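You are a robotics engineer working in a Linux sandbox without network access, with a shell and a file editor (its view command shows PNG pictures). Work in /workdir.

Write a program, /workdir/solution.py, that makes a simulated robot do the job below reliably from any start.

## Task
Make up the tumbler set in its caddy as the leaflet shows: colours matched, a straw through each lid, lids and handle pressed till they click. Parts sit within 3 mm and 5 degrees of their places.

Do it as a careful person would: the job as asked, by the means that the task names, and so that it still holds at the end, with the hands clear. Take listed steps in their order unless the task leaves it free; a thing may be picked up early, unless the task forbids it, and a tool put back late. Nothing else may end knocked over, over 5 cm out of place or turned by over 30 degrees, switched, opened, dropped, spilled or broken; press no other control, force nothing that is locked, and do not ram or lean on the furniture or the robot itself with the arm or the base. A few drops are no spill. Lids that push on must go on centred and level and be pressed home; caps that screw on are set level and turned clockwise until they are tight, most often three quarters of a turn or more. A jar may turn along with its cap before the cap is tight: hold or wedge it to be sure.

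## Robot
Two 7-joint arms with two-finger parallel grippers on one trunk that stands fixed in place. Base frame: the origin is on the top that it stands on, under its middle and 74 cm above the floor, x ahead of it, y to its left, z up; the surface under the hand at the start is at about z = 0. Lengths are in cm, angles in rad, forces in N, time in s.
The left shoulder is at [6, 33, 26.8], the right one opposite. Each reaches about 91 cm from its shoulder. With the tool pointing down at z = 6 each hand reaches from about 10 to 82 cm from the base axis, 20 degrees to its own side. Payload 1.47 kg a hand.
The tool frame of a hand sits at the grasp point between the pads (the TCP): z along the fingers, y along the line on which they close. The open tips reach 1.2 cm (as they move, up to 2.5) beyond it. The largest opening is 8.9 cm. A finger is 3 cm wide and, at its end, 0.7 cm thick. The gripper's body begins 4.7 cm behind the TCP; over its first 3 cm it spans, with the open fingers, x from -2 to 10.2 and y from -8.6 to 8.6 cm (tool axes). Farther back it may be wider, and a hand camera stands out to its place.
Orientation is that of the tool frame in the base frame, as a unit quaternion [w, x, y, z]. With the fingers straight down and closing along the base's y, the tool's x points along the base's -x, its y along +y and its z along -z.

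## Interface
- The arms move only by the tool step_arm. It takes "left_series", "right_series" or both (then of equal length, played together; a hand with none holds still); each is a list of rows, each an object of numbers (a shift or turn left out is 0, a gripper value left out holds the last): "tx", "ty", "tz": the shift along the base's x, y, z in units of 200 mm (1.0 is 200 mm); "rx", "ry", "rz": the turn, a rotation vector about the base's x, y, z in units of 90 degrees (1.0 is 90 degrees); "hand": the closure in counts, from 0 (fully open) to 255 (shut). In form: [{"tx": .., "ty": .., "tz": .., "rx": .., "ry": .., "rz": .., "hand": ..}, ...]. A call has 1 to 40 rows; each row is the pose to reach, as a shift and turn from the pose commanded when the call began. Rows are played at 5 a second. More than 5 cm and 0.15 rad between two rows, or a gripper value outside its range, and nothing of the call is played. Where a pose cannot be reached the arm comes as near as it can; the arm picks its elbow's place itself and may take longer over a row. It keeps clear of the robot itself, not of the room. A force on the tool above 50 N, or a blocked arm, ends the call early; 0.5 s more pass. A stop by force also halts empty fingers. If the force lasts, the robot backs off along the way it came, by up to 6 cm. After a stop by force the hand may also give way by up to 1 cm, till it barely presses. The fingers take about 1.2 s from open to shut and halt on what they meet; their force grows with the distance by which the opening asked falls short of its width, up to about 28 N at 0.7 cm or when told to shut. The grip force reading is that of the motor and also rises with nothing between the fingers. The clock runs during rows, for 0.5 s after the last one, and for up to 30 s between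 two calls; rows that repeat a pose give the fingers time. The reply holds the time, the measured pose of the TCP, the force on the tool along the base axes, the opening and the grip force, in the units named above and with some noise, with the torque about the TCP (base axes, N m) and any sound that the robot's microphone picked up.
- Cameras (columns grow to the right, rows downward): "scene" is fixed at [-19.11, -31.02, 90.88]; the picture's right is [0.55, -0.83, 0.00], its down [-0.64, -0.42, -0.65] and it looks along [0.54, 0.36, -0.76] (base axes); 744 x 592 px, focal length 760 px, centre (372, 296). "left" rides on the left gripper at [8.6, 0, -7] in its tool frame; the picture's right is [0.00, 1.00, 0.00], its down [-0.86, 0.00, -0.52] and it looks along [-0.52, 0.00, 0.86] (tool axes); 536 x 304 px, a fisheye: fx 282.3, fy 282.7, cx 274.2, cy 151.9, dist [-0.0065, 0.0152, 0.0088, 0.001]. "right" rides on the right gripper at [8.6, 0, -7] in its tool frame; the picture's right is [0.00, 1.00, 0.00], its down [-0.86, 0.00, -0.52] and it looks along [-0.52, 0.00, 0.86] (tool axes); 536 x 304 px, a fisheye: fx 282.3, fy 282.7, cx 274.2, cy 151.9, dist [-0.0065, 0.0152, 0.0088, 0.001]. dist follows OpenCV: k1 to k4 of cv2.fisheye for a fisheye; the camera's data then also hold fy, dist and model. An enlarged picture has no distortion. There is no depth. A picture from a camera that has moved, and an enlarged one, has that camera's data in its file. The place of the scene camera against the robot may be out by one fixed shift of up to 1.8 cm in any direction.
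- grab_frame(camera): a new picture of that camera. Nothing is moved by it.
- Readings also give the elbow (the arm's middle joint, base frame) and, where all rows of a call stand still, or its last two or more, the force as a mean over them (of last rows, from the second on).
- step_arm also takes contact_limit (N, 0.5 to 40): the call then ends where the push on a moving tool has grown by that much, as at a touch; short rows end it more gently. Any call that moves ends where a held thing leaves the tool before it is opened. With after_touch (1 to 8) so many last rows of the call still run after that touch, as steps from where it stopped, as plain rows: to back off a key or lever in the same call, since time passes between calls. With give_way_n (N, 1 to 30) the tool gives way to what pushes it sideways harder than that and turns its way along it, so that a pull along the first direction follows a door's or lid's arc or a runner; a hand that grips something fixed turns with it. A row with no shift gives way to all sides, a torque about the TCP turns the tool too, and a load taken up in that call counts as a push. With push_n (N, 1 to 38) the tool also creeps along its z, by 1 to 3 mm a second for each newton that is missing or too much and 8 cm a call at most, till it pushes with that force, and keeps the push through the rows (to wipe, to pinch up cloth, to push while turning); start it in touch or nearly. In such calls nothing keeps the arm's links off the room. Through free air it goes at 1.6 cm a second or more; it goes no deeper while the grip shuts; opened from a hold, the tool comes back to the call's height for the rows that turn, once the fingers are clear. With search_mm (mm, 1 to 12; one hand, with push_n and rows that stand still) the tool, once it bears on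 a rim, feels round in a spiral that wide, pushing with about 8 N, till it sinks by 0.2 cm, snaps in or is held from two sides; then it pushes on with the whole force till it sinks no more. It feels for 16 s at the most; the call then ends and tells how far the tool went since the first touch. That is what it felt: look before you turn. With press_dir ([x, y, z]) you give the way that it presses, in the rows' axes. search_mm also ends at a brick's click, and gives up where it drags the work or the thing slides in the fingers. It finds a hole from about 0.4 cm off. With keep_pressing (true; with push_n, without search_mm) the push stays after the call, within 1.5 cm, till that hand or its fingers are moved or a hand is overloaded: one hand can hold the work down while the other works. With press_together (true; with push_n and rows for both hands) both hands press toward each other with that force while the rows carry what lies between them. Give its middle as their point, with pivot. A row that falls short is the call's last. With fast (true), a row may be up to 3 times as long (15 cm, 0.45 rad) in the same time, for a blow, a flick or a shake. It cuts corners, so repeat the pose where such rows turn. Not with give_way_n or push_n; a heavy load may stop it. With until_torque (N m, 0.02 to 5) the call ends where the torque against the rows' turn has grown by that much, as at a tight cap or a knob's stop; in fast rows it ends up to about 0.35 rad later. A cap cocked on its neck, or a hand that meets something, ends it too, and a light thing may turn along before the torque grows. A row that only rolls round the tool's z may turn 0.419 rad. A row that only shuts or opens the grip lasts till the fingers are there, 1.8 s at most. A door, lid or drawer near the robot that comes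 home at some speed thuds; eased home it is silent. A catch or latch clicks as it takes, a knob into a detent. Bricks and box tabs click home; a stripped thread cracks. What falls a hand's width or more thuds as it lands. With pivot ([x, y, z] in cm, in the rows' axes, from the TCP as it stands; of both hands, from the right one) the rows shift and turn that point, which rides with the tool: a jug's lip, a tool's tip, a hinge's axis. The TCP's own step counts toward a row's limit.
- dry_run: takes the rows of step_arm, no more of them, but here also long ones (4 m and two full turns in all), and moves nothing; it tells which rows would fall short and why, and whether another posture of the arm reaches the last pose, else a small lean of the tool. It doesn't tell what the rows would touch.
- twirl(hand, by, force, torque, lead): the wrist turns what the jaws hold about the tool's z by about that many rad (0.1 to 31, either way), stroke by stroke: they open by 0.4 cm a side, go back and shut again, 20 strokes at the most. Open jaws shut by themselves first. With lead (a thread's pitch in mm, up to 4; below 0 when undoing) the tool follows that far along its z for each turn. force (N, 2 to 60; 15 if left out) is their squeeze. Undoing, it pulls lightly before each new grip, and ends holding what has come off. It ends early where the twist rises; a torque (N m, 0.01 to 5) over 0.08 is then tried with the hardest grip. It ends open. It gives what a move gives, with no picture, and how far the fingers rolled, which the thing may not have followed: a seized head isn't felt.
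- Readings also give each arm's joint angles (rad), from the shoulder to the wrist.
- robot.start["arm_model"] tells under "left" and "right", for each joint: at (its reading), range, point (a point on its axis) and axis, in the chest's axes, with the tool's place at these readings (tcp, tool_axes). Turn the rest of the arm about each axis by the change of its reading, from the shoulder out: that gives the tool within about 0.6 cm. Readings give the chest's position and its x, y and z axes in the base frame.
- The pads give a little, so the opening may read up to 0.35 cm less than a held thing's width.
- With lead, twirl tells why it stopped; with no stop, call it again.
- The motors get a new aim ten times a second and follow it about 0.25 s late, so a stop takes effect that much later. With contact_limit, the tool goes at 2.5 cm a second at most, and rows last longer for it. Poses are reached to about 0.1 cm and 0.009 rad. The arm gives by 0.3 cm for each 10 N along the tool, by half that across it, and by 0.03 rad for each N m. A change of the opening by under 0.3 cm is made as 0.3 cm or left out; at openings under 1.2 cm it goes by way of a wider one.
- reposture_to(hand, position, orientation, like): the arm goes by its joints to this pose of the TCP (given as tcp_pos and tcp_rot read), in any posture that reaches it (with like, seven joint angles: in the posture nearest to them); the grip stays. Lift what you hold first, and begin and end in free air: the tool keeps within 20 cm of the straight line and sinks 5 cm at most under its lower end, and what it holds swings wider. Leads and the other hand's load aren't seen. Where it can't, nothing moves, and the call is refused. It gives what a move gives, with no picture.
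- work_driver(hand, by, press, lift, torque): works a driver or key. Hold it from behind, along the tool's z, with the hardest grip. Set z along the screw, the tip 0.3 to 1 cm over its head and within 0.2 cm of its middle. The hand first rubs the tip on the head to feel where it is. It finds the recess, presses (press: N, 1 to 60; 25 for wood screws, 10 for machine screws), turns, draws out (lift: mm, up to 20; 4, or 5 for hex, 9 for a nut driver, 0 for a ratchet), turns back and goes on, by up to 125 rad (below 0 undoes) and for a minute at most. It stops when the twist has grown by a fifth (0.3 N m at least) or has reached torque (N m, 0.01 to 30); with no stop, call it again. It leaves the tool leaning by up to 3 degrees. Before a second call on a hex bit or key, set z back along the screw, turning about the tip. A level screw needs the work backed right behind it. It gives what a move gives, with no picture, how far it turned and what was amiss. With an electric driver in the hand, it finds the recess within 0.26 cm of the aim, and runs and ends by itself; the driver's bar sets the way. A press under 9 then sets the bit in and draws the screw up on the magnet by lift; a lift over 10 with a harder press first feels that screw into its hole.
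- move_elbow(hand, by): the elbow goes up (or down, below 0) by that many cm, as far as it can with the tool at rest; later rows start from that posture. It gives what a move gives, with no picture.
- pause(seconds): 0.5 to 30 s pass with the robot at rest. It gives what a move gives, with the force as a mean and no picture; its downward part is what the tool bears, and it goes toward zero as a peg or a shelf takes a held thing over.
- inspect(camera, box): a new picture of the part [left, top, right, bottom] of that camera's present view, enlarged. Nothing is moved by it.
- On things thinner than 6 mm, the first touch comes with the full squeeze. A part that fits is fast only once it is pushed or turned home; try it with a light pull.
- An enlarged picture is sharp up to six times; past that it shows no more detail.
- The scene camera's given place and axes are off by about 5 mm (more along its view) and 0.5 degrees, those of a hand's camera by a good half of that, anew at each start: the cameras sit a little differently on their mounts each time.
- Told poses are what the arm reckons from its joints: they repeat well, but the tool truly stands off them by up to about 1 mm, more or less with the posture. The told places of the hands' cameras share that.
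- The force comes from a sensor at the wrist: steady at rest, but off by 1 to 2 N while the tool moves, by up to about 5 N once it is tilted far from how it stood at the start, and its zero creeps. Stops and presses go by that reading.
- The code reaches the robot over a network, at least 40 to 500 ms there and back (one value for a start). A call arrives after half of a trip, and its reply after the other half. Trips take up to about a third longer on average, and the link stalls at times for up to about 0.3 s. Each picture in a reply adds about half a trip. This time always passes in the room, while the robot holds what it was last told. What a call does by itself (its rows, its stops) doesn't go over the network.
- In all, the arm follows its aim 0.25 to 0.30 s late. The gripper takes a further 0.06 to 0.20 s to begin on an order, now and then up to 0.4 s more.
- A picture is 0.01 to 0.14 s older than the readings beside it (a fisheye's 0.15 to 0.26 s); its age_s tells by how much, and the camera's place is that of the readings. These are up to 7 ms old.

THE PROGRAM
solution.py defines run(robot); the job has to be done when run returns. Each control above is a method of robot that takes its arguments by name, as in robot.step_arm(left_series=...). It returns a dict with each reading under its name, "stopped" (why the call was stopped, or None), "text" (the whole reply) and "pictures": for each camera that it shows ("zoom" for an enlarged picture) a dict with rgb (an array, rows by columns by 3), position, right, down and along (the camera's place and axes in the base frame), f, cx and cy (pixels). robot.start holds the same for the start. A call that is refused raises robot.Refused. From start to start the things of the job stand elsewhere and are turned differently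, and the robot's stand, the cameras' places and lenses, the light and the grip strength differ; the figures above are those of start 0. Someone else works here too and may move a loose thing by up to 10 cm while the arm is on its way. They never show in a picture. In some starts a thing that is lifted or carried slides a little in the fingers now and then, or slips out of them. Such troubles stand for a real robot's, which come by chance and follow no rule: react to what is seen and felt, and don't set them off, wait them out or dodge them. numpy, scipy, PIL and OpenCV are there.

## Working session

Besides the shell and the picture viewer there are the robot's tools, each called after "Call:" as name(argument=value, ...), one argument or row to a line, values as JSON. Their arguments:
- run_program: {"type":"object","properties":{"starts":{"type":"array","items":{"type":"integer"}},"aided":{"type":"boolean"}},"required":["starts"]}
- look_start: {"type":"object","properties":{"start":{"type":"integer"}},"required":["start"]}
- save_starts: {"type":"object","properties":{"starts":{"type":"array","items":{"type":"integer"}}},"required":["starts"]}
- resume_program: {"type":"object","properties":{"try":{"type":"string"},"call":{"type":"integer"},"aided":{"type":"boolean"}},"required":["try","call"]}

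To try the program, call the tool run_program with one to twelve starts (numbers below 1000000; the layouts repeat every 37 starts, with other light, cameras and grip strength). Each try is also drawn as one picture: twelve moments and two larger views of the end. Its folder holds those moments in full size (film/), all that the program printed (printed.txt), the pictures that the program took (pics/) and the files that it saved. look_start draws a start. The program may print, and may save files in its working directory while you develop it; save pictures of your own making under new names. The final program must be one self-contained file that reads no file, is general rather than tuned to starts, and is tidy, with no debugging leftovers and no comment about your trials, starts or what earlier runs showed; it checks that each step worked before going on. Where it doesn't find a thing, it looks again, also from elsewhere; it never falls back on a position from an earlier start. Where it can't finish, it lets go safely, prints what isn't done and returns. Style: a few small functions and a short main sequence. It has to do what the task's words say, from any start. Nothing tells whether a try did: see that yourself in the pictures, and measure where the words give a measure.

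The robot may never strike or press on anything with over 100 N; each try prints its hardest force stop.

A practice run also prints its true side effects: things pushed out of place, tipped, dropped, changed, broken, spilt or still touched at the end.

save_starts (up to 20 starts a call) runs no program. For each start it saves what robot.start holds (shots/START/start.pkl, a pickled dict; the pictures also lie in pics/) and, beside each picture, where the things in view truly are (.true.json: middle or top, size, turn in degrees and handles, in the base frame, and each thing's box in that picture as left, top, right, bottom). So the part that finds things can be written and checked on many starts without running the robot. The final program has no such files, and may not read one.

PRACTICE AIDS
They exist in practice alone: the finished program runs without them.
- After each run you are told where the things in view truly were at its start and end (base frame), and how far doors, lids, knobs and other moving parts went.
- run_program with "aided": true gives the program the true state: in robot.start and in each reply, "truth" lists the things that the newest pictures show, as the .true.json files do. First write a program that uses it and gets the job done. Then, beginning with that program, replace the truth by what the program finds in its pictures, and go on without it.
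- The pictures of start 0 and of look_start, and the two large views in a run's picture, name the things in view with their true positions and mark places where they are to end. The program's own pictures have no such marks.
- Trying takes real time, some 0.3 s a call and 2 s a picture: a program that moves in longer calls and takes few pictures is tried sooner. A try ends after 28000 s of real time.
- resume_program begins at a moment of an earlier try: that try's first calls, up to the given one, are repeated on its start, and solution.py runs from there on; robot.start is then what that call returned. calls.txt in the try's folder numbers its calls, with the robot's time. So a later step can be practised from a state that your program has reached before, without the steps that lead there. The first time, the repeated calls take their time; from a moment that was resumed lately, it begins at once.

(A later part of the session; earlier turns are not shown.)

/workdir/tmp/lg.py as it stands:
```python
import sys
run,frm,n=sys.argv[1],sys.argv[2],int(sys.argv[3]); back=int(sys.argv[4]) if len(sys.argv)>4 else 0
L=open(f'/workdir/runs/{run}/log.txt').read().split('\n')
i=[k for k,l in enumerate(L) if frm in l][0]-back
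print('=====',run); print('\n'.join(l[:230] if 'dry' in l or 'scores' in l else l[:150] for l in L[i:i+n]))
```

Call:
run_program(
  starts=[29,30,31,33,35,36],
  aided=true,
)

```text
start 29: the program ran to its end; ended at 1159 s after 483 calls; force stops 0; side effects: none; picture: runs/033_start29/film.png
truly, at the start (base frame, cm): tumbler caddy middle [38.0, -0.9, 2.0], turned 166.0 degrees; straw tumbler middle [29.9, 28.7, 6.3], turned 33.0 degrees; steel straw middle [31.7, -18.5, 9.4], turned -85.0 degrees; straw tumbler middle [45.1, 30.6, 6.3], turned 90.0 degrees; steel straw middle [32.1, -23.5, 9.4], turned -85.0 degrees; straw tumbler middle [34.8, 41.4, 6.3], turned 89.0 degrees; steel straw middle [32.5, -28.4, 9.4], turned -85.0 degrees; straw lid middle [18.1, -16.6, 1.1], turned -6.0 degrees; straw lid middle [20.3, 32.2, 1.1], turned -122.0 degrees; straw lid middle [14.3, -2.9, 1.1], turned -152.0 degrees; caddy handle middle [43.2, -28.7, 0.8], turned 15.0 degrees; tumbler leaflet middle [61.0, 0.1, 13.3], turned -90.0 degrees; straw block middle [32.3, -25.9, 2.3], turned -85.0 degrees; tumbler box middle [60.9, 32.3, 9.5], turned -90.0 degrees; tumbler box middle [70.0, 32.3, 9.5], turned -93.0 degrees; tumbler box middle [60.9, 41.2, 9.5], turned -91.0 degrees
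truly, at the end (base frame, cm): tumbler caddy middle [37.6, -1.1, 2.0], turned 169.0 degrees; straw tumbler middle [43.0, 0.7, 6.9], turned -23.0 degrees; steel straw middle [31.7, -18.5, 9.4], turned -85.0 degrees; straw tumbler middle [36.5, -6.9, 6.9], turned 96.0 degrees; steel straw middle [32.1, -23.5, 9.4], turned -85.0 degrees; straw tumbler middle [33.1, 2.6, 6.9], turned 35.0 degrees; steel straw middle [32.5, -28.4, 9.4], turned -85.0 degrees; straw lid middle [35.4, 20.0, 1.1], turned -143.0 degrees; straw lid middle [36.5, -6.9, 13.2], turned -102.0 degrees; straw lid middle [14.3, -2.9, 1.1], turned -152.0 degrees; caddy handle middle [43.2, -28.7, 0.8], turned 15.0 degrees
 176   423 TEST DROP green lid [32.2  -7.38 29.98]
Trouble: test drop
Trouble: the green lid is not where it should be
Trouble: the green lid is not where it should be
Trouble: the green lid did not go into its place
Trouble: the green lid did not go into its place
Trouble: the green lid did not go into its place
Trouble: the green lid did not go into its place
Not done: green lid, blue lid, pink straw, green straw, blue straw, handle
real 1147 s

start 30: the program ran to its end; ended at 766 s after 350 calls; force stops 0; side effects: none; picture: runs/033_start30/film.png
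truly, at the start (base frame, cm): tumbler caddy middle [31.5, 10.0, 2.0], turned -149.0 degrees; straw tumbler middle [18.7, 38.2, 6.3], turned 28.0 degrees; steel straw middle [33.5, -8.9, 9.4], turned -87.0 degrees; straw tumbler middle [47.2, 32.1, 6.3], turned 59.0 degrees; steel straw middle [33.8, -13.9, 9.4], turned -87.0 degrees; straw tumbler middle [35.5, 39.5, 6.3], turned -129.0 degrees; steel straw middle [34.1, -18.9, 9.4], turned -87.0 degrees; straw lid middle [43.3, -8.2, 1.1], turned -78.0 degrees; straw lid middle [32.4, 50.7, 1.1], turned 136.0 degrees; straw lid middle [35.1, 28.8, 1.1], turned -162.0 degrees; caddy handle middle [15.8, -13.8, 0.8], turned -112.0 degrees; straw block middle [33.9, -16.4, 2.3], turned -87.0 degrees; tumbler leaflet middle [63.3, 12.4, 13.3], turned -87.0 degrees; tumbler box middle [60.9, 42.3, 9.5], turned -90.0 degrees
truly, at the end (base frame, cm): tumbler caddy middle [31.5, 10.0, 2.0], turned -149.0 degrees; straw tumbler middle [33.4, 15.1, 7.4], turned -78.0 degrees; steel straw middle [33.5, -8.9, 9.4], turned -87.0 degrees; straw tumbler middle [34.5, 5.0, 6.9], turned 14.0 degrees; steel straw middle [33.8, -13.9, 9.4], turned -87.0 degrees; straw tumbler middle [25.7, 9.9, 6.9], turned 177.0 degrees; steel straw middle [34.1, -18.9, 9.4], turned -87.0 degrees; straw lid middle [43.3, -8.2, 1.1], turned -78.0 degrees; straw lid middle [32.4, 50.7, 1.1], turned 136.0 degrees; straw lid middle [35.1, 28.8, 1.1], turned -162.0 degrees; caddy handle middle [15.8, -13.8, 0.8], turned -112.0 degrees
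  97   188 STOP stopped in row 1 (left hand): the held thing left the tool; the commanded
Trouble: the green tumbler slipped out of the fingers
Trouble: the left hand did not get through: stopped in row 3 (left hand): the force on the
Trouble: the left hand did not get through: stopped in row 3 (left hand): the force on the
Trouble: the left hand did not get through: stopped in row 3 (left hand): the force on the
Trouble: the left hand did not get through: stopped in row 3 (left hand): the force on the
Trouble: the left hand did not get through: stopped in row 3 (left hand): the force on the
Trouble: the left hand did not get through: stopped in row 3 (left hand): the force on the
Not done: green tumbler, pink lid, green lid, blue lid, pink straw, green straw, blue stra
real 614 s

start 31: the program ran to its end; ended at 833 s after 417 calls; force stops 0; side effects: none; picture: runs/033_start31/film.png
truly, at the start (base frame, cm): tumbler caddy middle [30.5, 5.6, 2.0], turned -83.0 degrees; straw tumbler middle [44.1, 26.3, 6.3], turned 174.0 degrees; steel straw middle [28.4, -11.7, 9.4], turned -78.0 degrees; straw tumbler middle [31.2, 26.4, 6.3], turned 38.0 degrees; steel straw middle [29.5, -16.6, 9.4], turned -78.0 degrees; straw tumbler middle [27.4, 40.0, 6.3], turned -67.0 degrees; steel straw middle [30.5, -21.5, 9.4], turned -78.0 degrees; straw lid middle [46.6, -19.5, 1.1], turned -86.0 degrees; straw lid middle [44.9, 37.6, 1.1], turned 77.0 degrees; straw lid middle [18.4, 42.9, 1.1], turned -118.0 degrees; caddy handle middle [45.3, -0.8, 0.8], turned -15.0 degrees; straw block middle [30.0, -19.0, 2.3], turned -78.0 degrees; tumbler leaflet middle [63.8, 3.8, 13.3], turned -88.0 degrees; tumbler box middle [60.9, 42.3, 9.5], turned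 -90.0 degrees; tumbler box middle [70.0, 42.3, 9.5], turned -93.0 degrees; tumbler box middle [60.9, 51.2, 9.5], turned -91.0 degrees
truly, at the end (base frame, cm): tumbler caddy middle [30.4, 5.7, 2.0], turned -82.0 degrees; straw tumbler middle [26.8, 10.2, 6.9], turned -179.0 degrees; steel straw middle [26.7, 10.3, 10.0], turned -54.0 degrees; straw tumbler middle [36.1, 6.5, 6.9], turned 14.0 degrees; steel straw middle [28.2, 0.3, 10.0], turned -54.0 degrees; straw tumbler middle [28.2, 0.3, 6.9], turned -104.0 degrees; steel straw middle [36.0, 6.5, 10.0], turned -85.0 degrees; straw lid middle [26.8, 10.2, 13.2], turned 160.0 degrees; straw lid middle [36.1, 6.5, 13.2], turned -80.0 degrees; straw lid middle [28.2, 0.3, 13.2], turned -138.0 degrees; caddy handle middle [30.4, 5.7, 12.2], turned 98.0 degrees
 215   426 TEST DROP blue lid [31.77 28.15 30.01]
Trouble: test drop
The set is made up.
real 751 s

start 33: the program ran to its end; ended at 970 s after 453 calls; force stops 0; side effects: none; picture: runs/033_start33/film.png
truly, at the start (base frame, cm): tumbler caddy middle [20.4, 6.7, 2.0], turned -77.0 degrees; straw tumbler middle [20.3, 32.5, 6.3], turned 90.0 degrees; steel straw middle [32.9, -12.0, 9.4], turned -94.0 degrees; straw tumbler middle [51.6, 28.8, 6.3], turned 126.0 degrees; steel straw middle [32.5, -17.0, 9.4], turned -94.0 degrees; straw tumbler middle [44.9, 10.9, 6.3], turned -86.0 degrees; steel straw middle [32.1, -22.0, 9.4], turned -94.0 degrees; straw lid middle [17.6, -12.1, 1.1], turned 153.0 degrees; straw lid middle [28.2, 35.7, 1.1], turned 159.0 degrees; straw lid middle [35.2, 23.9, 1.1], turned -111.0 degrees; caddy handle middle [44.5, -13.6, 0.8], turned 168.0 degrees; straw block middle [32.3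, -19.5, 2.3], turned -94.0 degrees; tumbler leaflet middle [61.9, -0.1, 13.3], turned -92.0 degrees
truly, at the end (base frame, cm): tumbler caddy middle [20.7, 6.6, 2.0], turned -76.0 degrees; straw tumbler middle [16.7, 10.8, 6.9], turned 31.0 degrees; steel straw middle [32.9, -12.0, 9.4], turned -94.0 degrees; straw tumbler middle [26.4, 8.0, 6.9], turned 140.0 degrees; steel straw middle [32.5, -17.0, 9.4], turned -94.0 degrees; straw tumbler middle [19.1, 1.1, 6.9], turned -30.0 degrees; steel straw middle [32.1, -22.0, 9.4], turned -94.0 degrees; straw lid middle [16.4, 11.9, 13.5], turned -102.0 degrees; straw lid middle [26.4, 8.0, 13.2], turned 96.0 degrees; straw lid middle [35.2, 23.9, 1.1], turned -111.0 degrees; caddy handle middle [44.5, -13.6, 0.8], turned 168.0 degrees
 184   410 TEST DROP green lid [17.91 -4.94 30.03]
Trouble: test drop
Trouble: the green lid did not click
Trouble: the green lid did not click
 338   725 STOP stopped in row 4 (left hand): the held thing left the tool; the commanded
Trouble: the green lid did not click
Trouble: the green lid did not click
Trouble: the green lid is not where it should be
 451   963 STOP stopped in row 4 (left hand): the held thing left the tool; the commanded
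Trouble: the green lid did not click
Not done: green lid, blue lid, pink straw, green straw, blue straw, handle
real 866 s

start 35: the program ran to its end; ended at 899 s after 446 calls; force stops 0; side effects: none; picture: runs/033_start35/film.png
truly, at the start (base frame, cm): tumbler caddy middle [26.3, -0.9, 2.0], turned 113.0 degrees; straw tumbler middle [39.9, 24.7, 6.3], turned -81.0 degrees; steel straw middle [36.7, -20.4, 9.4], turned -117.0 degrees; straw tumbler middle [16.6, 22.3, 6.3], turned 170.0 degrees; steel straw middle [34.4, -24.9, 9.4], turned -117.0 degrees; straw tumbler middle [34.7, 34.6, 6.3], turned -21.0 degrees; steel straw middle [32.1, -29.3, 9.4], turned -117.0 degrees; straw lid middle [20.0, -27.4, 1.1], turned 167.0 degrees; straw lid middle [28.7, 20.9, 1.1], turned -159.0 degrees; straw lid middle [16.5, 38.5, 1.1], turned -18.0 degrees; caddy handle middle [36.4, -12.9, 1.1], turned 63.0 degrees; tumbler leaflet middle [61.0, -1.9, 13.3], turned -88.0 degrees; straw block middle [33.3, -27.1, 2.3], turned -117.0 degrees; tumbler box middle [60.9, 32.3, 9.5], turned -90.0 degrees
truly, at the end (base frame, cm): tumbler caddy middle [26.5, -0.8, 2.0], turned 113.0 degrees; straw tumbler middle [31.1, -4.3, 6.9], turned -117.0 degrees; steel straw middle [31.1, -4.4, 10.0], turned -80.0 degrees; straw tumbler middle [21.2, -3.1, 6.9], turned 149.0 degrees; steel straw middle [21.2, -3.1, 10.0], turned -109.0 degrees; straw tumbler middle [27.2, 5.0, 6.9], turned -103.0 degrees; steel straw middle [27.3, 4.9, 10.0], turned -63.0 degrees; straw lid middle [31.1, -4.3, 13.2], turned 145.0 degrees; straw lid middle [21.2, -3.1, 13.2], turned 163.0 degrees; straw lid middle [27.2, 5.0, 13.2], turned -69.0 degrees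; caddy handle middle [26.5, -0.8, 12.2], turned 112.0 degrees
 138   277 TEST DROP pink lid [21.66  4.08 30.  ]
Trouble: test drop
Trouble: the handle is not where it should be
The set is made up.
real 832 s

start 36: the program ran to its end; ended at 937 s after 449 calls; force stops 0; side effects: ts lid green is still touched; picture: runs/033_start36/film.png
truly, at the start (base frame, cm): tumbler caddy middle [28.3, 11.6, 2.0], turned -28.0 degrees; straw tumbler middle [22.8, 34.0, 6.3], turned 122.0 degrees; steel straw middle [21.6, -13.8, 9.4], turned -63.0 degrees; straw tumbler middle [9.7, 1.4, 6.3], turned -40.0 degrees; steel straw middle [23.9, -18.3, 9.4], turned -63.0 degrees; straw tumbler middle [38.2, 41.8, 6.3], turned 132.0 degrees; steel straw middle [26.1, -22.7, 9.4], turned -63.0 degrees; straw lid middle [40.3, -9.4, 1.1], turned -94.0 degrees; straw lid middle [43.7, 32.2, 1.1], turned 131.0 degrees; straw lid middle [29.1, 51.5, 1.1], turned -148.0 degrees; caddy handle middle [33.5, -37.1, 0.8], turned 77.0 degrees; straw block middle [25.0, -20.5, 2.3], turned -63.0 degrees; tumbler leaflet middle [57.5, 3.6, 13.3], turned -86.0 degrees; tumbler box middle [55.9, 37.3, 9.5], turned -90.0 degrees; tumbler box middle [65.0, 37.3, 9.5], turned -93.0 degrees
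truly, at the end (base frame, cm): tumbler caddy middle [28.4, 11.6, 2.0], turned -29.0 degrees; straw tumbler middle [22.5, 11.6, 6.9], turned 49.0 degrees; steel straw middle [21.6, -13.8, 9.4], turned -63.0 degrees; straw tumbler middle [31.2, 16.6, 6.9], turned 83.0 degrees; steel straw middle [23.9, -18.3, 9.4], turned -63.0 degrees; straw tumbler middle [31.3, 6.6, 6.9], turned 73.0 degrees; steel straw middle [26.1, -22.7, 9.4], turned -63.0 degrees; straw lid middle [14.0, -61.9, 37.4], turned 88.0 degrees; straw lid middle [31.2, 16.6, 13.2], turned 163.0 degrees; straw lid middle [29.1, 51.5, 1.1], turned -148.0 degrees; caddy handle middle [33.5, -37.1, 0.8], turned 77.0 degrees
 176   373 TEST DROP green lid [36.14 -2.65 30.  ]
Trouble: test drop
Trouble: the green lid did not go into its place
Trouble: the green lid did not go into its place
Trouble: the green lid did not click
Trouble: the green lid did not click
Trouble: the green lid is not where it should be
Trouble: the green lid did not click
Not done: green lid, blue lid, pink straw, green straw, blue straw, handle
real 885 s
```

```bash
cd /workdir && python tmp/lg.py 033_start30 'slip at' 26 8 | cut -c1-210 | grep -v -E ' dry |locate_c'; python tmp/lg.py 033_start35 'Trouble: the handle' 1 14 | cut -c1-200 | grep -v ' dry '
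```

```text
===== 033_start30
  88   175   fit#11 pick q0.74 d[-0.03 -0.02  0.  ] t[0. 0. 0.] -> [18.56 38.18  0.  ]
  89   178     seize left None [18.67 38.23 11.01] roll 8 tilt [ 0.09 14.86  0.  ] gap 4.96 F [0.  0.4 0.2] j [-0.3 -0.9 -0.2]
  91   180 place left
  94   184   fit#12 place q0.91 d[ 0.07 -0.25  0.  ] t[ 0.  0. -0.] -> [34.51 15.03  0.  ]
  95   184   fit#13 regard q0.72 d[ 0.04 -0.   -0.13] t[-0.   0.1  0. ] -> [27.25 12.19 31.22]
  95   184     held green tumbler truth-est [ 0.04 -0.09 -0.1 ] tilt 15 est 14.9
  97   188 heard: thud
  97   188 STOP stopped in row 1 (left hand): the held thing left the tool; the commanded pose is now the measured one
  97   188     slip at [34.56 15.04 28.62]
Trouble: the green tumbler slipped out of the fingers
  99   190 survey
 125   240 reposture right [0.407, 0.112, 0.058, 1.096, -0.014, 1.932, -1.115]
 129   247     fallen [('mbler', [33.4, 15.0, 7.4], -77.0, 11), ('andle', [15.8, -13.8, 0.8], -112.0, 90)]
 129   247   fit#15 detect q0.58 d[0.09 0.76 0.33] t[ 1.   0.6 -1.6] -> [ 26.42 -18.09   0.71]
 129   247   fit#16 detect q0.33 d[ 0.74  1.1  -0.17] t[ 2.  -2.5 -0. ] -> [ 26.66 -15.15   6.33]
 129   247   fit#17 detect q0.06 d[ 0.13  0.31 -0.17] t[ 2.9 -0.3  0. ] -> [58.44 46.84  2.32]
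 129   247   fit#18 detect q0.19 d[ 0.27 -0.48 12.18] t[   0.  -177.2   -4. ] -> [70.64 57.88  2.18]
 129   247   fit#19 detect q0.06 d[ 0.42 -0.33  0.34] t[ 0.3  0.8 -0. ] -> [31.79 20.58  2.03]
 129   247     scores dark120:1.28 dark600:0.98 dark600:0.54 dark600:0.44 green1:0.37 green120:1.01 green120:0.89 green120:0.86 blue1:0.97 pink1:1.09 green1:1.24 blue1:1.13 line1:0.67 line1:0.61 line1:0.60
 129   247     gt:(70.6,57.9 ax[-0.99  0.1   0.05]) bt:(35.0,40.0) pl:(32.0,51.0) gl:(43.5,-8.0) bl:(35.0,29.0) ps:(34.0,-19.0) gs:(34.0,-14.0) bs:(33
 134   267   fit#20 confirm q0.28 d[-0.2  -0.27  0.  ] t[ 0.  0. -0.] -> [34.36 14.82  0.6 ]
 134   267 pick green tumbler
 134   267     costs [13.22 13.74 13.93 14.17 14.81]
Trouble: the left hand did not get through: stopped in row 3 (left hand): the force on the tool changed by as much as was asked; the commanded pose no
 141   283 survey
===== 033_start35
 337   665     touch right False [ 32.16 -29.35  17.18] roll 7 tilt [-0.03 -0.23  0.  ] gap 2.56 F [ 0.1 -0.2  0.4] j [ 0.1 -0.7  0. ]
```

View /workdir/runs/033_start30/film.png

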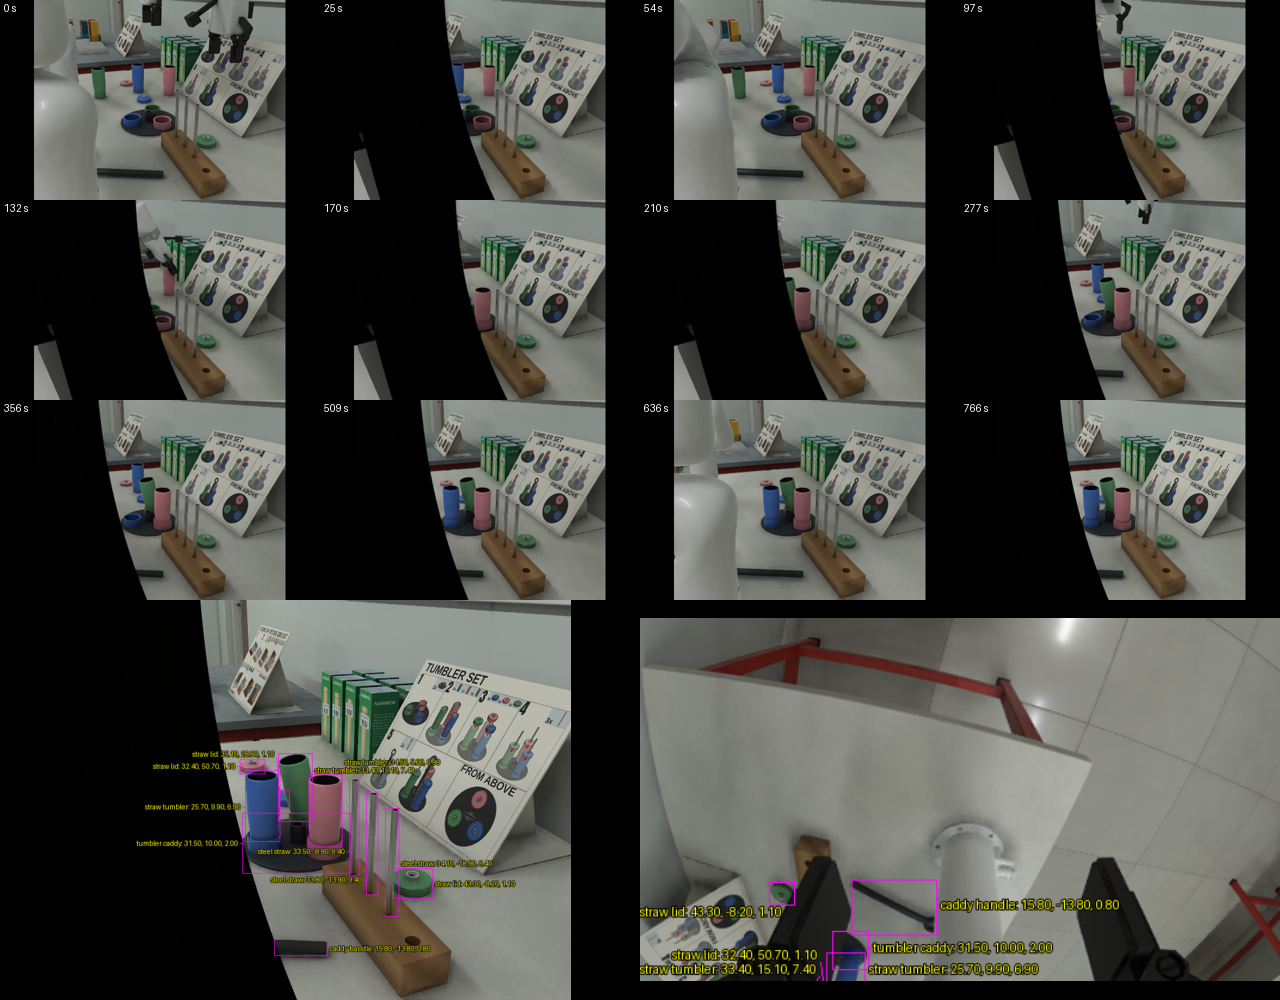

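```bash
cd /workdir && wc -l dev/main.py dev/harness.py && cat solution.py && sed -n 1,330p dev/main.py
```

```text
  985 dev/main.py
  136 dev/harness.py
 1121 total
import sys
sys.path.insert(0,'/workdir/dev')
import harness as H, numpy as np
def run(robot):
    rng=np.random.default_rng(int(robot.start['left_tcp_pos'][2]*100))
    H.DROP[str(rng.choice(['pink','green','blue']))+' lid']=rng.uniform(.05,1)
    H.run(robot)
"""Makes up the tumbler set in its caddy: tumblers, lids, straws, handle. Lengths are in cm."""
from collections import namedtuple
from contextlib import suppress
from itertools import cycle, product

import cv2
import numpy as np
from numpy.linalg import inv, norm
from scipy.ndimage import gaussian_filter1d, map_coordinates
from scipy.spatial.transform import Rotation

X, Y, Z = np.eye(3)
DEG = np.pi / 180


class Miss(Exception):
    """A step did not go as it should."""


class Misfit(Miss):
    """A part did not go into its seat, though the seat is where it should be."""


# ------------------------------------------------------------------ poses (4 x 4 matrices)

def frame(place=(0, 0, 0), turn=(0, 0, 0)):
    pose = np.eye(4)
    pose[:3, :3], pose[:3, 3] = Rotation.from_rotvec(turn).as_matrix(), place
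    return pose


def spin(angle, axis=Z):
    return frame(turn=angle * axis)


def above(pose, height):
    return frame(height * Z) @ pose


def at(pose, points):
    return np.asarray(points) @ pose[:3, :3].T + pose[:3, 3]


def turn_of(pose):
    return Rotation.from_matrix(pose[:3, :3]).as_rotvec()


def unit(vectors):
    return vectors / (norm(vectors, axis=-1, keepdims=True) + 1e-9)


def hoop(radius, z, count=12):
    angles = np.arange(count) * 2 * np.pi / count
    return np.c_[radius * np.cos(angles), radius * np.sin(angles), np.full(count, z)]


def lattice(xs, ys, zs):
    return np.array(list(product(xs, ys, zs)), float)


def flanks(side, length):
    """Points beside a lying rod, and beyond its ends."""
    beyond = [-2, -1.5, -1, length + 1, length + 1.5, length + 2]
    return np.r_[lattice([0], (-side, side), np.linspace(0, length, 9)), lattice([0], [0], beyond)]


def pointing(place, heading, lean=0):
    """The tool pointing down, its camera toward the heading, its fingers leaning that way."""
    return frame(place, heading * Z) @ DOWN @ spin(lean, Y)


def upright(pose):
    """The tool's pose without its lean."""
    return pointing(pose[:3, 3], np.arctan2(pose[0, 1], -pose[1, 1]))


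def lying(radius, slopes=(0,)):
    """Poses of a rod that lies on the table, or with one end on something, in any direction."""
    return [yaw @ frame((radius + max(0, -20 * np.sin(slope))) * Z, (90 * DEG - slope) * Y)
            for yaw in YAWS for slope in np.radians(slopes)]


def on_axis(pose, point):
    """The nearest point on the pose's z axis."""
    return at(pose, at(inv(pose), point) * Z)


def stands(pose):
    return pose[2, 2] > .9


DOWN = spin(np.pi, X)
HEADINGS = np.radians(np.arange(0, 360, 15))
YAWS = [spin(angle * DEG) for angle in range(0, 360, 3)]


# ------------------------------------------------------------------ the things

# Chroma (r - g, g - b) / (r + g + b) of each material, where the table counts as white.
CHROMA = {'pink': (.14, -.03), 'green': (-.16, .12), 'blue': (-.11, -.23), 'wood': (.09, .08)}
SHADES = [*CHROMA, 'dark', 'line', 'gleam']
RING_ANGLES = {'pink': 0, 'green': 120, 'blue': 240}

# At a tube's outline its shade falls (sign 1), rises (-1) or changes either way (0).
Tube = namedtuple('Tube', 'shade sign radius low high bore pose ends', defaults=(0, np.eye(4), (-1, 1)))


class Thing:
    """A shape of tubes along its z axis, and where it belongs: at an offset on its host."""
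    rests = ()              # (poses it may rest in, marks that then tell it from afar), the likeliest first
    variants = ()           # other poses, in its own frame, that look alike from afar when it lies
    turns = HEADINGS        # the turns about its axis in which it fits its seat
    clicks = False

    def __init__(self, name, tubes, host=None, offset=None, seated=False):
        self.name, self.tubes, self.host, self.offset, self.seated = name, tubes, host, offset, seated
        self.pose, self.offered, self.clicked, self.tried = None, False, False, []
        self.skin = np.concatenate([
            at(tube.pose, hoop(tube.radius, z, int(4 * tube.radius) + 4)) for tube in tubes
            for z in np.linspace(tube.low, tube.high, int((tube.high - tube.low) / 1.5) + 2)])

    @property
    def seat(self):
        return self.host.pose @ self.offset

    @property
    def span(self):
        """How wide it is between the fingers, taken as it rests."""
        return self.width if stands(self.pose) else self.girth

    @property
    def done(self):
        return self.seated and (self.clicked or not self.clicks)

    def spine(self, pose):
        return list(at(pose, lattice([0], [0], np.arange(0, self.top, 2))))

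    def guesses(self, pose, reach=.8):
        """Starts (handicap, pose, reach) for a fit near the pose."""
        others = [] if stands(pose) else [(.08, pose @ variant, reach) for variant in self.variants]
        return [(0, pose, .3), (.03, pose, reach), *others]


class Caddy(Thing):
    def __init__(self):
        super().__init__('caddy', [Tube('dark', 1, 9.58, 0, .55)])
        self.socket = Thing('socket', [Tube('dark', 1, .82, 3.83, 3.83)], self, np.eye(4), True)
        self.rings = {colour: Thing(colour + ' ring', [Tube(colour, 1, 2.89, .6, 3, 2.41)], self,
                                    spin(angle * DEG) @ frame(5.8 * X), True)
                      for colour, angle in RING_ANGLES.items()}
        rings = [(colour, .45, at(ring.offset, hoop(2.6, 3))) for colour, ring in self.rings.items()]
        self.rests = [(YAWS, [('dark', .3, hoop(9, 1)), ('dark', -.3, hoop(10.5, 1)), *rings])]


class Tumbler(Thing):
    width, girth, top, hold, depth = 4.92, 4.85, 12.5, 11, 2.4
    variants = [frame(12.5 * Z, np.pi * Y)]

    def __init__(self, colour, ring):
        tubes = [Tube(colour, 1, 2.53, 5.2, 12.3, ends=[1]), Tube(colour, 1, 2.33, .15, 2.5, ends=[-1]),
                 Tube('dark', 1, 2.22, 12.5, 12.5)]
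        super().__init__(colour + ' tumbler', tubes, ring, frame(.6 * Z))
        upright = [(colour, .6, np.r_[hoop(1.5, 2), hoop(1.5, 6)]), (colour, -.6, hoop(4.5, 2)),
                   ('dark', .6, hoop(1.3, 12)), ('dark', -.4, hoop(3.5, 12))]
        fallen = [(colour, 2, lattice([0], (-1.5, 0, 1.5), range(1, 12))), (colour, -3, flanks(4, 12.5))]
        self.rests = [([np.eye(4)], upright), (lying(2.45), fallen)]


class Lid(Thing):
    width, top, hold, depth = 5.87, 1.55, 2.3, 1
    clicks, press_gap = True, 2.6

    def __init__(self, colour, tumbler):
        tubes = [Tube(colour, 1, 2.92, 0, 1.38), Tube(colour, -1, .93, 1.55, 2.2)]
        super().__init__(colour + ' lid', tubes, tumbler, frame(11.5 * Z))
        marks = [(colour, 1.3, hoop(2.2, 1)), (colour, -1, hoop(4, 1)), (colour, -.3, hoop(.3, 2))]
        self.rests = [([np.eye(4)], marks)]


class Straw(Thing):
    width, girth, top, hold, depth = .81, .81, 17.5, 16.5, 13.05

    def __init__(self, colour, lid):
        tubes = [Tube('dark', 0, .4, 0, 17.4, ends=[-1]), Tube('dark', 1, .33, 17.5, 17.5)]
        super().__init__(colour + ' straw', tubes, lid, frame(-10.85 * Z))
        rod, elbow_room = lattice([0], [0], range(1, 18)), lattice([0], (-4, 4), (-3, 0, 3))
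        in_block = [('line', .46, rod[:6:-1]), ('wood', .23, hoop(1.5, 3.5)), ('dark', .08, [17.5 * Z]),
                    ('dark', -.12, rod[7:14])]
        fallen = [('line', .95, rod), ('gleam', .2, rod), ('gleam', -.55, flanks(1.5, 17.5)), ('dark', -.28, rod),
                  ('line', -.1, elbow_room)]
        self.rests = [([frame(.6 * Z)], in_block), (lying(.4, (0, 6)), fallen)]


class Handle(Thing):
    width, girth, top, hold, depth = 1.2, 1.6, 23.1, 21.8, 3.4
    turns = (0, np.pi)
    clicks, press_gap = True, 0

    def __init__(self, socket):
        eye = frame(20.6 * Z, 90 * DEG * Y)
        tubes = [Tube('dark', 0, .8, 0, 17.5, ends=[-1]), Tube('dark', 1, 2.5, -.6, .6, 1.6, eye)]
        super().__init__('handle', tubes, socket, frame(.6 * Z))
        rod = np.linspace(.7, 17, 10)
        around = np.r_[lattice([0], (-1.8, 1.8), rod), lattice([0], [0], (-1, -1.5, -2, 24, 24.5, 25))]
        marks = [('dark', .7, lattice([0], [0], rod)), ('dark', .5, at(eye, hoop(2.05, 0))),
                 ('dark', -.2, [eye[:3, 3]]), ('dark', -1, around)]
        self.rests = [(lying(.8, (0, 9, 18, -9, -18)), marks)]


# ------------------------------------------------------------------ seeing

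CORNER, CELL, CELLS = np.array([-20., -75, 1]), np.array([.5, .5, 1]), (190, 320, 18)
GRID = np.moveaxis(np.indices(CELLS), 0, -1) * CELL + CORNER
FADES = {'dark': (55, 61), 'line': (48, 62)}    # so far ahead these shades are print on the leaflet or a box
FINGER_ROW = 190        # the fingers fill a hand camera's picture from this row down


def camera_pose(picture):
    return np.r_[np.transpose([picture[k] for k in ('right', 'down', 'along', 'position')]), [[0, 0, 0, 1]]]


def pixels(lens, pose, points):
    rays = at(inv(pose), points)
    if 'dist' in lens:
        angle = np.arctan2(norm(rays[..., :2], axis=-1), rays[..., 2])[..., None]
        flat = unit(rays[..., :2]) * angle * np.polyval([*lens['dist'][::-1], 1], angle ** 2)
    else:
        flat = rays[..., :2] / np.maximum(rays[..., 2:], .1)
    return flat * (lens['f'], lens.get('fy', lens['f'])) + (lens['cx'] - .5, lens['cy'] - .5)


def table_tint(picture):
    total = picture['rgb'].sum(2)
    return np.median(picture['rgb'][total >= np.median(total)], axis=0)


class View:
    """A picture of an arm's camera, split into how much of each shade it shows."""

    def __init__(self, arm, picture):
        self.arm, self.lens = arm, picture
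        self.load = at(arm.pose @ arm.grasp, arm.thing.skin) if arm.thing else None
        rgb = cv2.GaussianBlur((picture['rgb'] / arm.tint).astype(np.float32), (0, 0), .7)
        rgb /= np.percentile(rgb.max(2), 75)
        self.total, self.shades = rgb.sum(2), {'dark': 1 - 2 * rgb.max(2) + rgb.min(2)}
        u, v = rgb[..., 0] - rgb[..., 1], rgb[..., 1] - rgb[..., 2]
        for shade, (a, b) in CHROMA.items():
            self.shades[shade] = np.maximum(a * u + b * v - 1.5 * abs(a * v - b * u), 0) / (a * a + b * b) / 2

    @property
    def pose(self):
        return camera_pose(self.lens) @ self.arm.mount

    def sample(self, shade, points):
        """The shade where these points appear; nan outside the picture."""
        where = np.moveaxis(pixels(self.lens, self.pose, points), -1, 0)[::-1]
        return map_coordinates(self.shades[shade], where, order=1, cval=np.nan)

    def window(self):
        """1 where neither the fingers nor their load are in the way."""
        window = np.zeros_like(self.total)
        window[:FINGER_ROW] = 1
        if self.load is not None:
            cv2.fillConvexPoly(window, cv2.convexHull(pixels(self.lens, self.pose, self.load).astype(np.int32)), 0)
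        return window

    def masks(self):
        """For each of SHADES, 1 where the picture shows it and 0 where not."""
        gleams, strokes = (cv2.morphologyEx(np.log(self.total + .3), kind, np.ones((9, 9)))
                           for kind in (cv2.MORPH_TOPHAT, cv2.MORPH_BLACKHAT))
        thin = [20 * (gleams + strokes), 25 * cv2.dilate(gleams, np.ones((3, 3)))]
        shares = [5.5 * self.shades[shade] / (self.total + .2) for shade in CHROMA]
        return np.clip(np.array([*shares, 3.5 * self.shades['dark'], *thin]) - 1, 0, 1)


def fuse(views):
    """For each shade, how far the views agree that it fills each cell over the table."""
    points = GRID.reshape(CELLS[0], -1, 3)
    filled, weights = np.zeros((len(SHADES), *points.shape[:2]), np.float32), .1
    for view in views:
        u, v = np.moveaxis(pixels(view.lens, view.pose, points).astype(np.float32), -1, 0)
        weight = unit(points - view.pose[:3, 3])[..., 2] ** 4 * cv2.remap(view.window(), u, v, cv2.INTER_NEAREST)
        filled += weight * [cv2.remap(mask, u, v, cv2.INTER_LINEAR) for mask in view.masks()]
        weights = weights + weight
    for shade, fade in FADES.items():
        filled[SHADES.index(shade)] *= np.interp(points[..., 0], fade, (1, 0))
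    return (filled / weights).reshape(-1, *CELLS)


def cells_near(point, radius):
    return norm((GRID - point)[..., :2], axis=-1) < radius


def match(filled, poses, marks, taken):
    """The best score of the marks (shade, weight, points) anywhere but near the spots taken, and its pose."""
    shades = np.concatenate([[SHADES.index(shade)] * len(points) for shade, _, points in marks])
    weights = np.concatenate([[weight / len(points)] * len(points) for _, weight, points in marks])
    points = np.concatenate([points for *_, points in marks])
    free = np.pad(np.ones(np.subtract(CELLS[:2], 60), np.uint8), 30)
    for x, y in (np.reshape(taken, (-1, 3)) - CORNER)[:, :2] / CELL[:2]:
        cv2.circle(free, (round(y), round(x)), 6, 0, -1)
    strides, best = np.array(filled.strides) // filled.itemsize, (0, None)
    for pose in poses:
        cells = np.rint(at(pose, points) / CELL - Z).astype(int)
        cells[:, 2] = cells[:, 2].clip(0, CELLS[2] - 1)
        seeds = np.argwhere(filled[shades[0], ..., cells[0, 2]] * free > .3) - cells[0, :2]
        index = (seeds @ strides[1:3])[:, None] + np.c_[shades, cells] @ strides
        scores = filled.take(index, mode='clip') @ weights
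        if len(seeds) and scores.max() > best[0]:
            best = scores.max(), frame([*seeds[scores.argmax()] * CELL[:2] + CORNER[:2], 0]) @ pose
    return best


def outline(tube, pose, eye):
    """Points of the tube's outline as seen from the eye, and the way out across it at each."""
    pose = pose @ tube.pose
    eye, radial = at(inv(pose), eye), hoop(1, 0, 48)
    points, outward = [], []
    for face, (radius, wall) in product(tube.ends, ((tube.radius, 1), (tube.bore, -1))):
        rim = radial * radius + (tube.high if face > 0 else tube.low) * Z
        ray = eye - rim
        shows = (face * ray[:, 2] * wall * (radial * ray).sum(1) < 0) & (radius > 0)
        shows &= (wall > 0) | (abs(unit(ray)[:, 2]) > .5)
        across = unit(np.cross(np.cross(Z, radial), ray))
        across *= np.sign((across * (wall * radial + face * Z)).sum(1, keepdims=True))
        points.append(rim[shows])
        outward.append(across[shows])
    length = tube.high - tube.low
    heights = np.linspace(tube.low + .3, tube.high - .3, max(int(length / .4), 8))[:, None]
    for side in (-1, 1) if length > 1 and norm(eye[:2]) > tube.radius else ():
```

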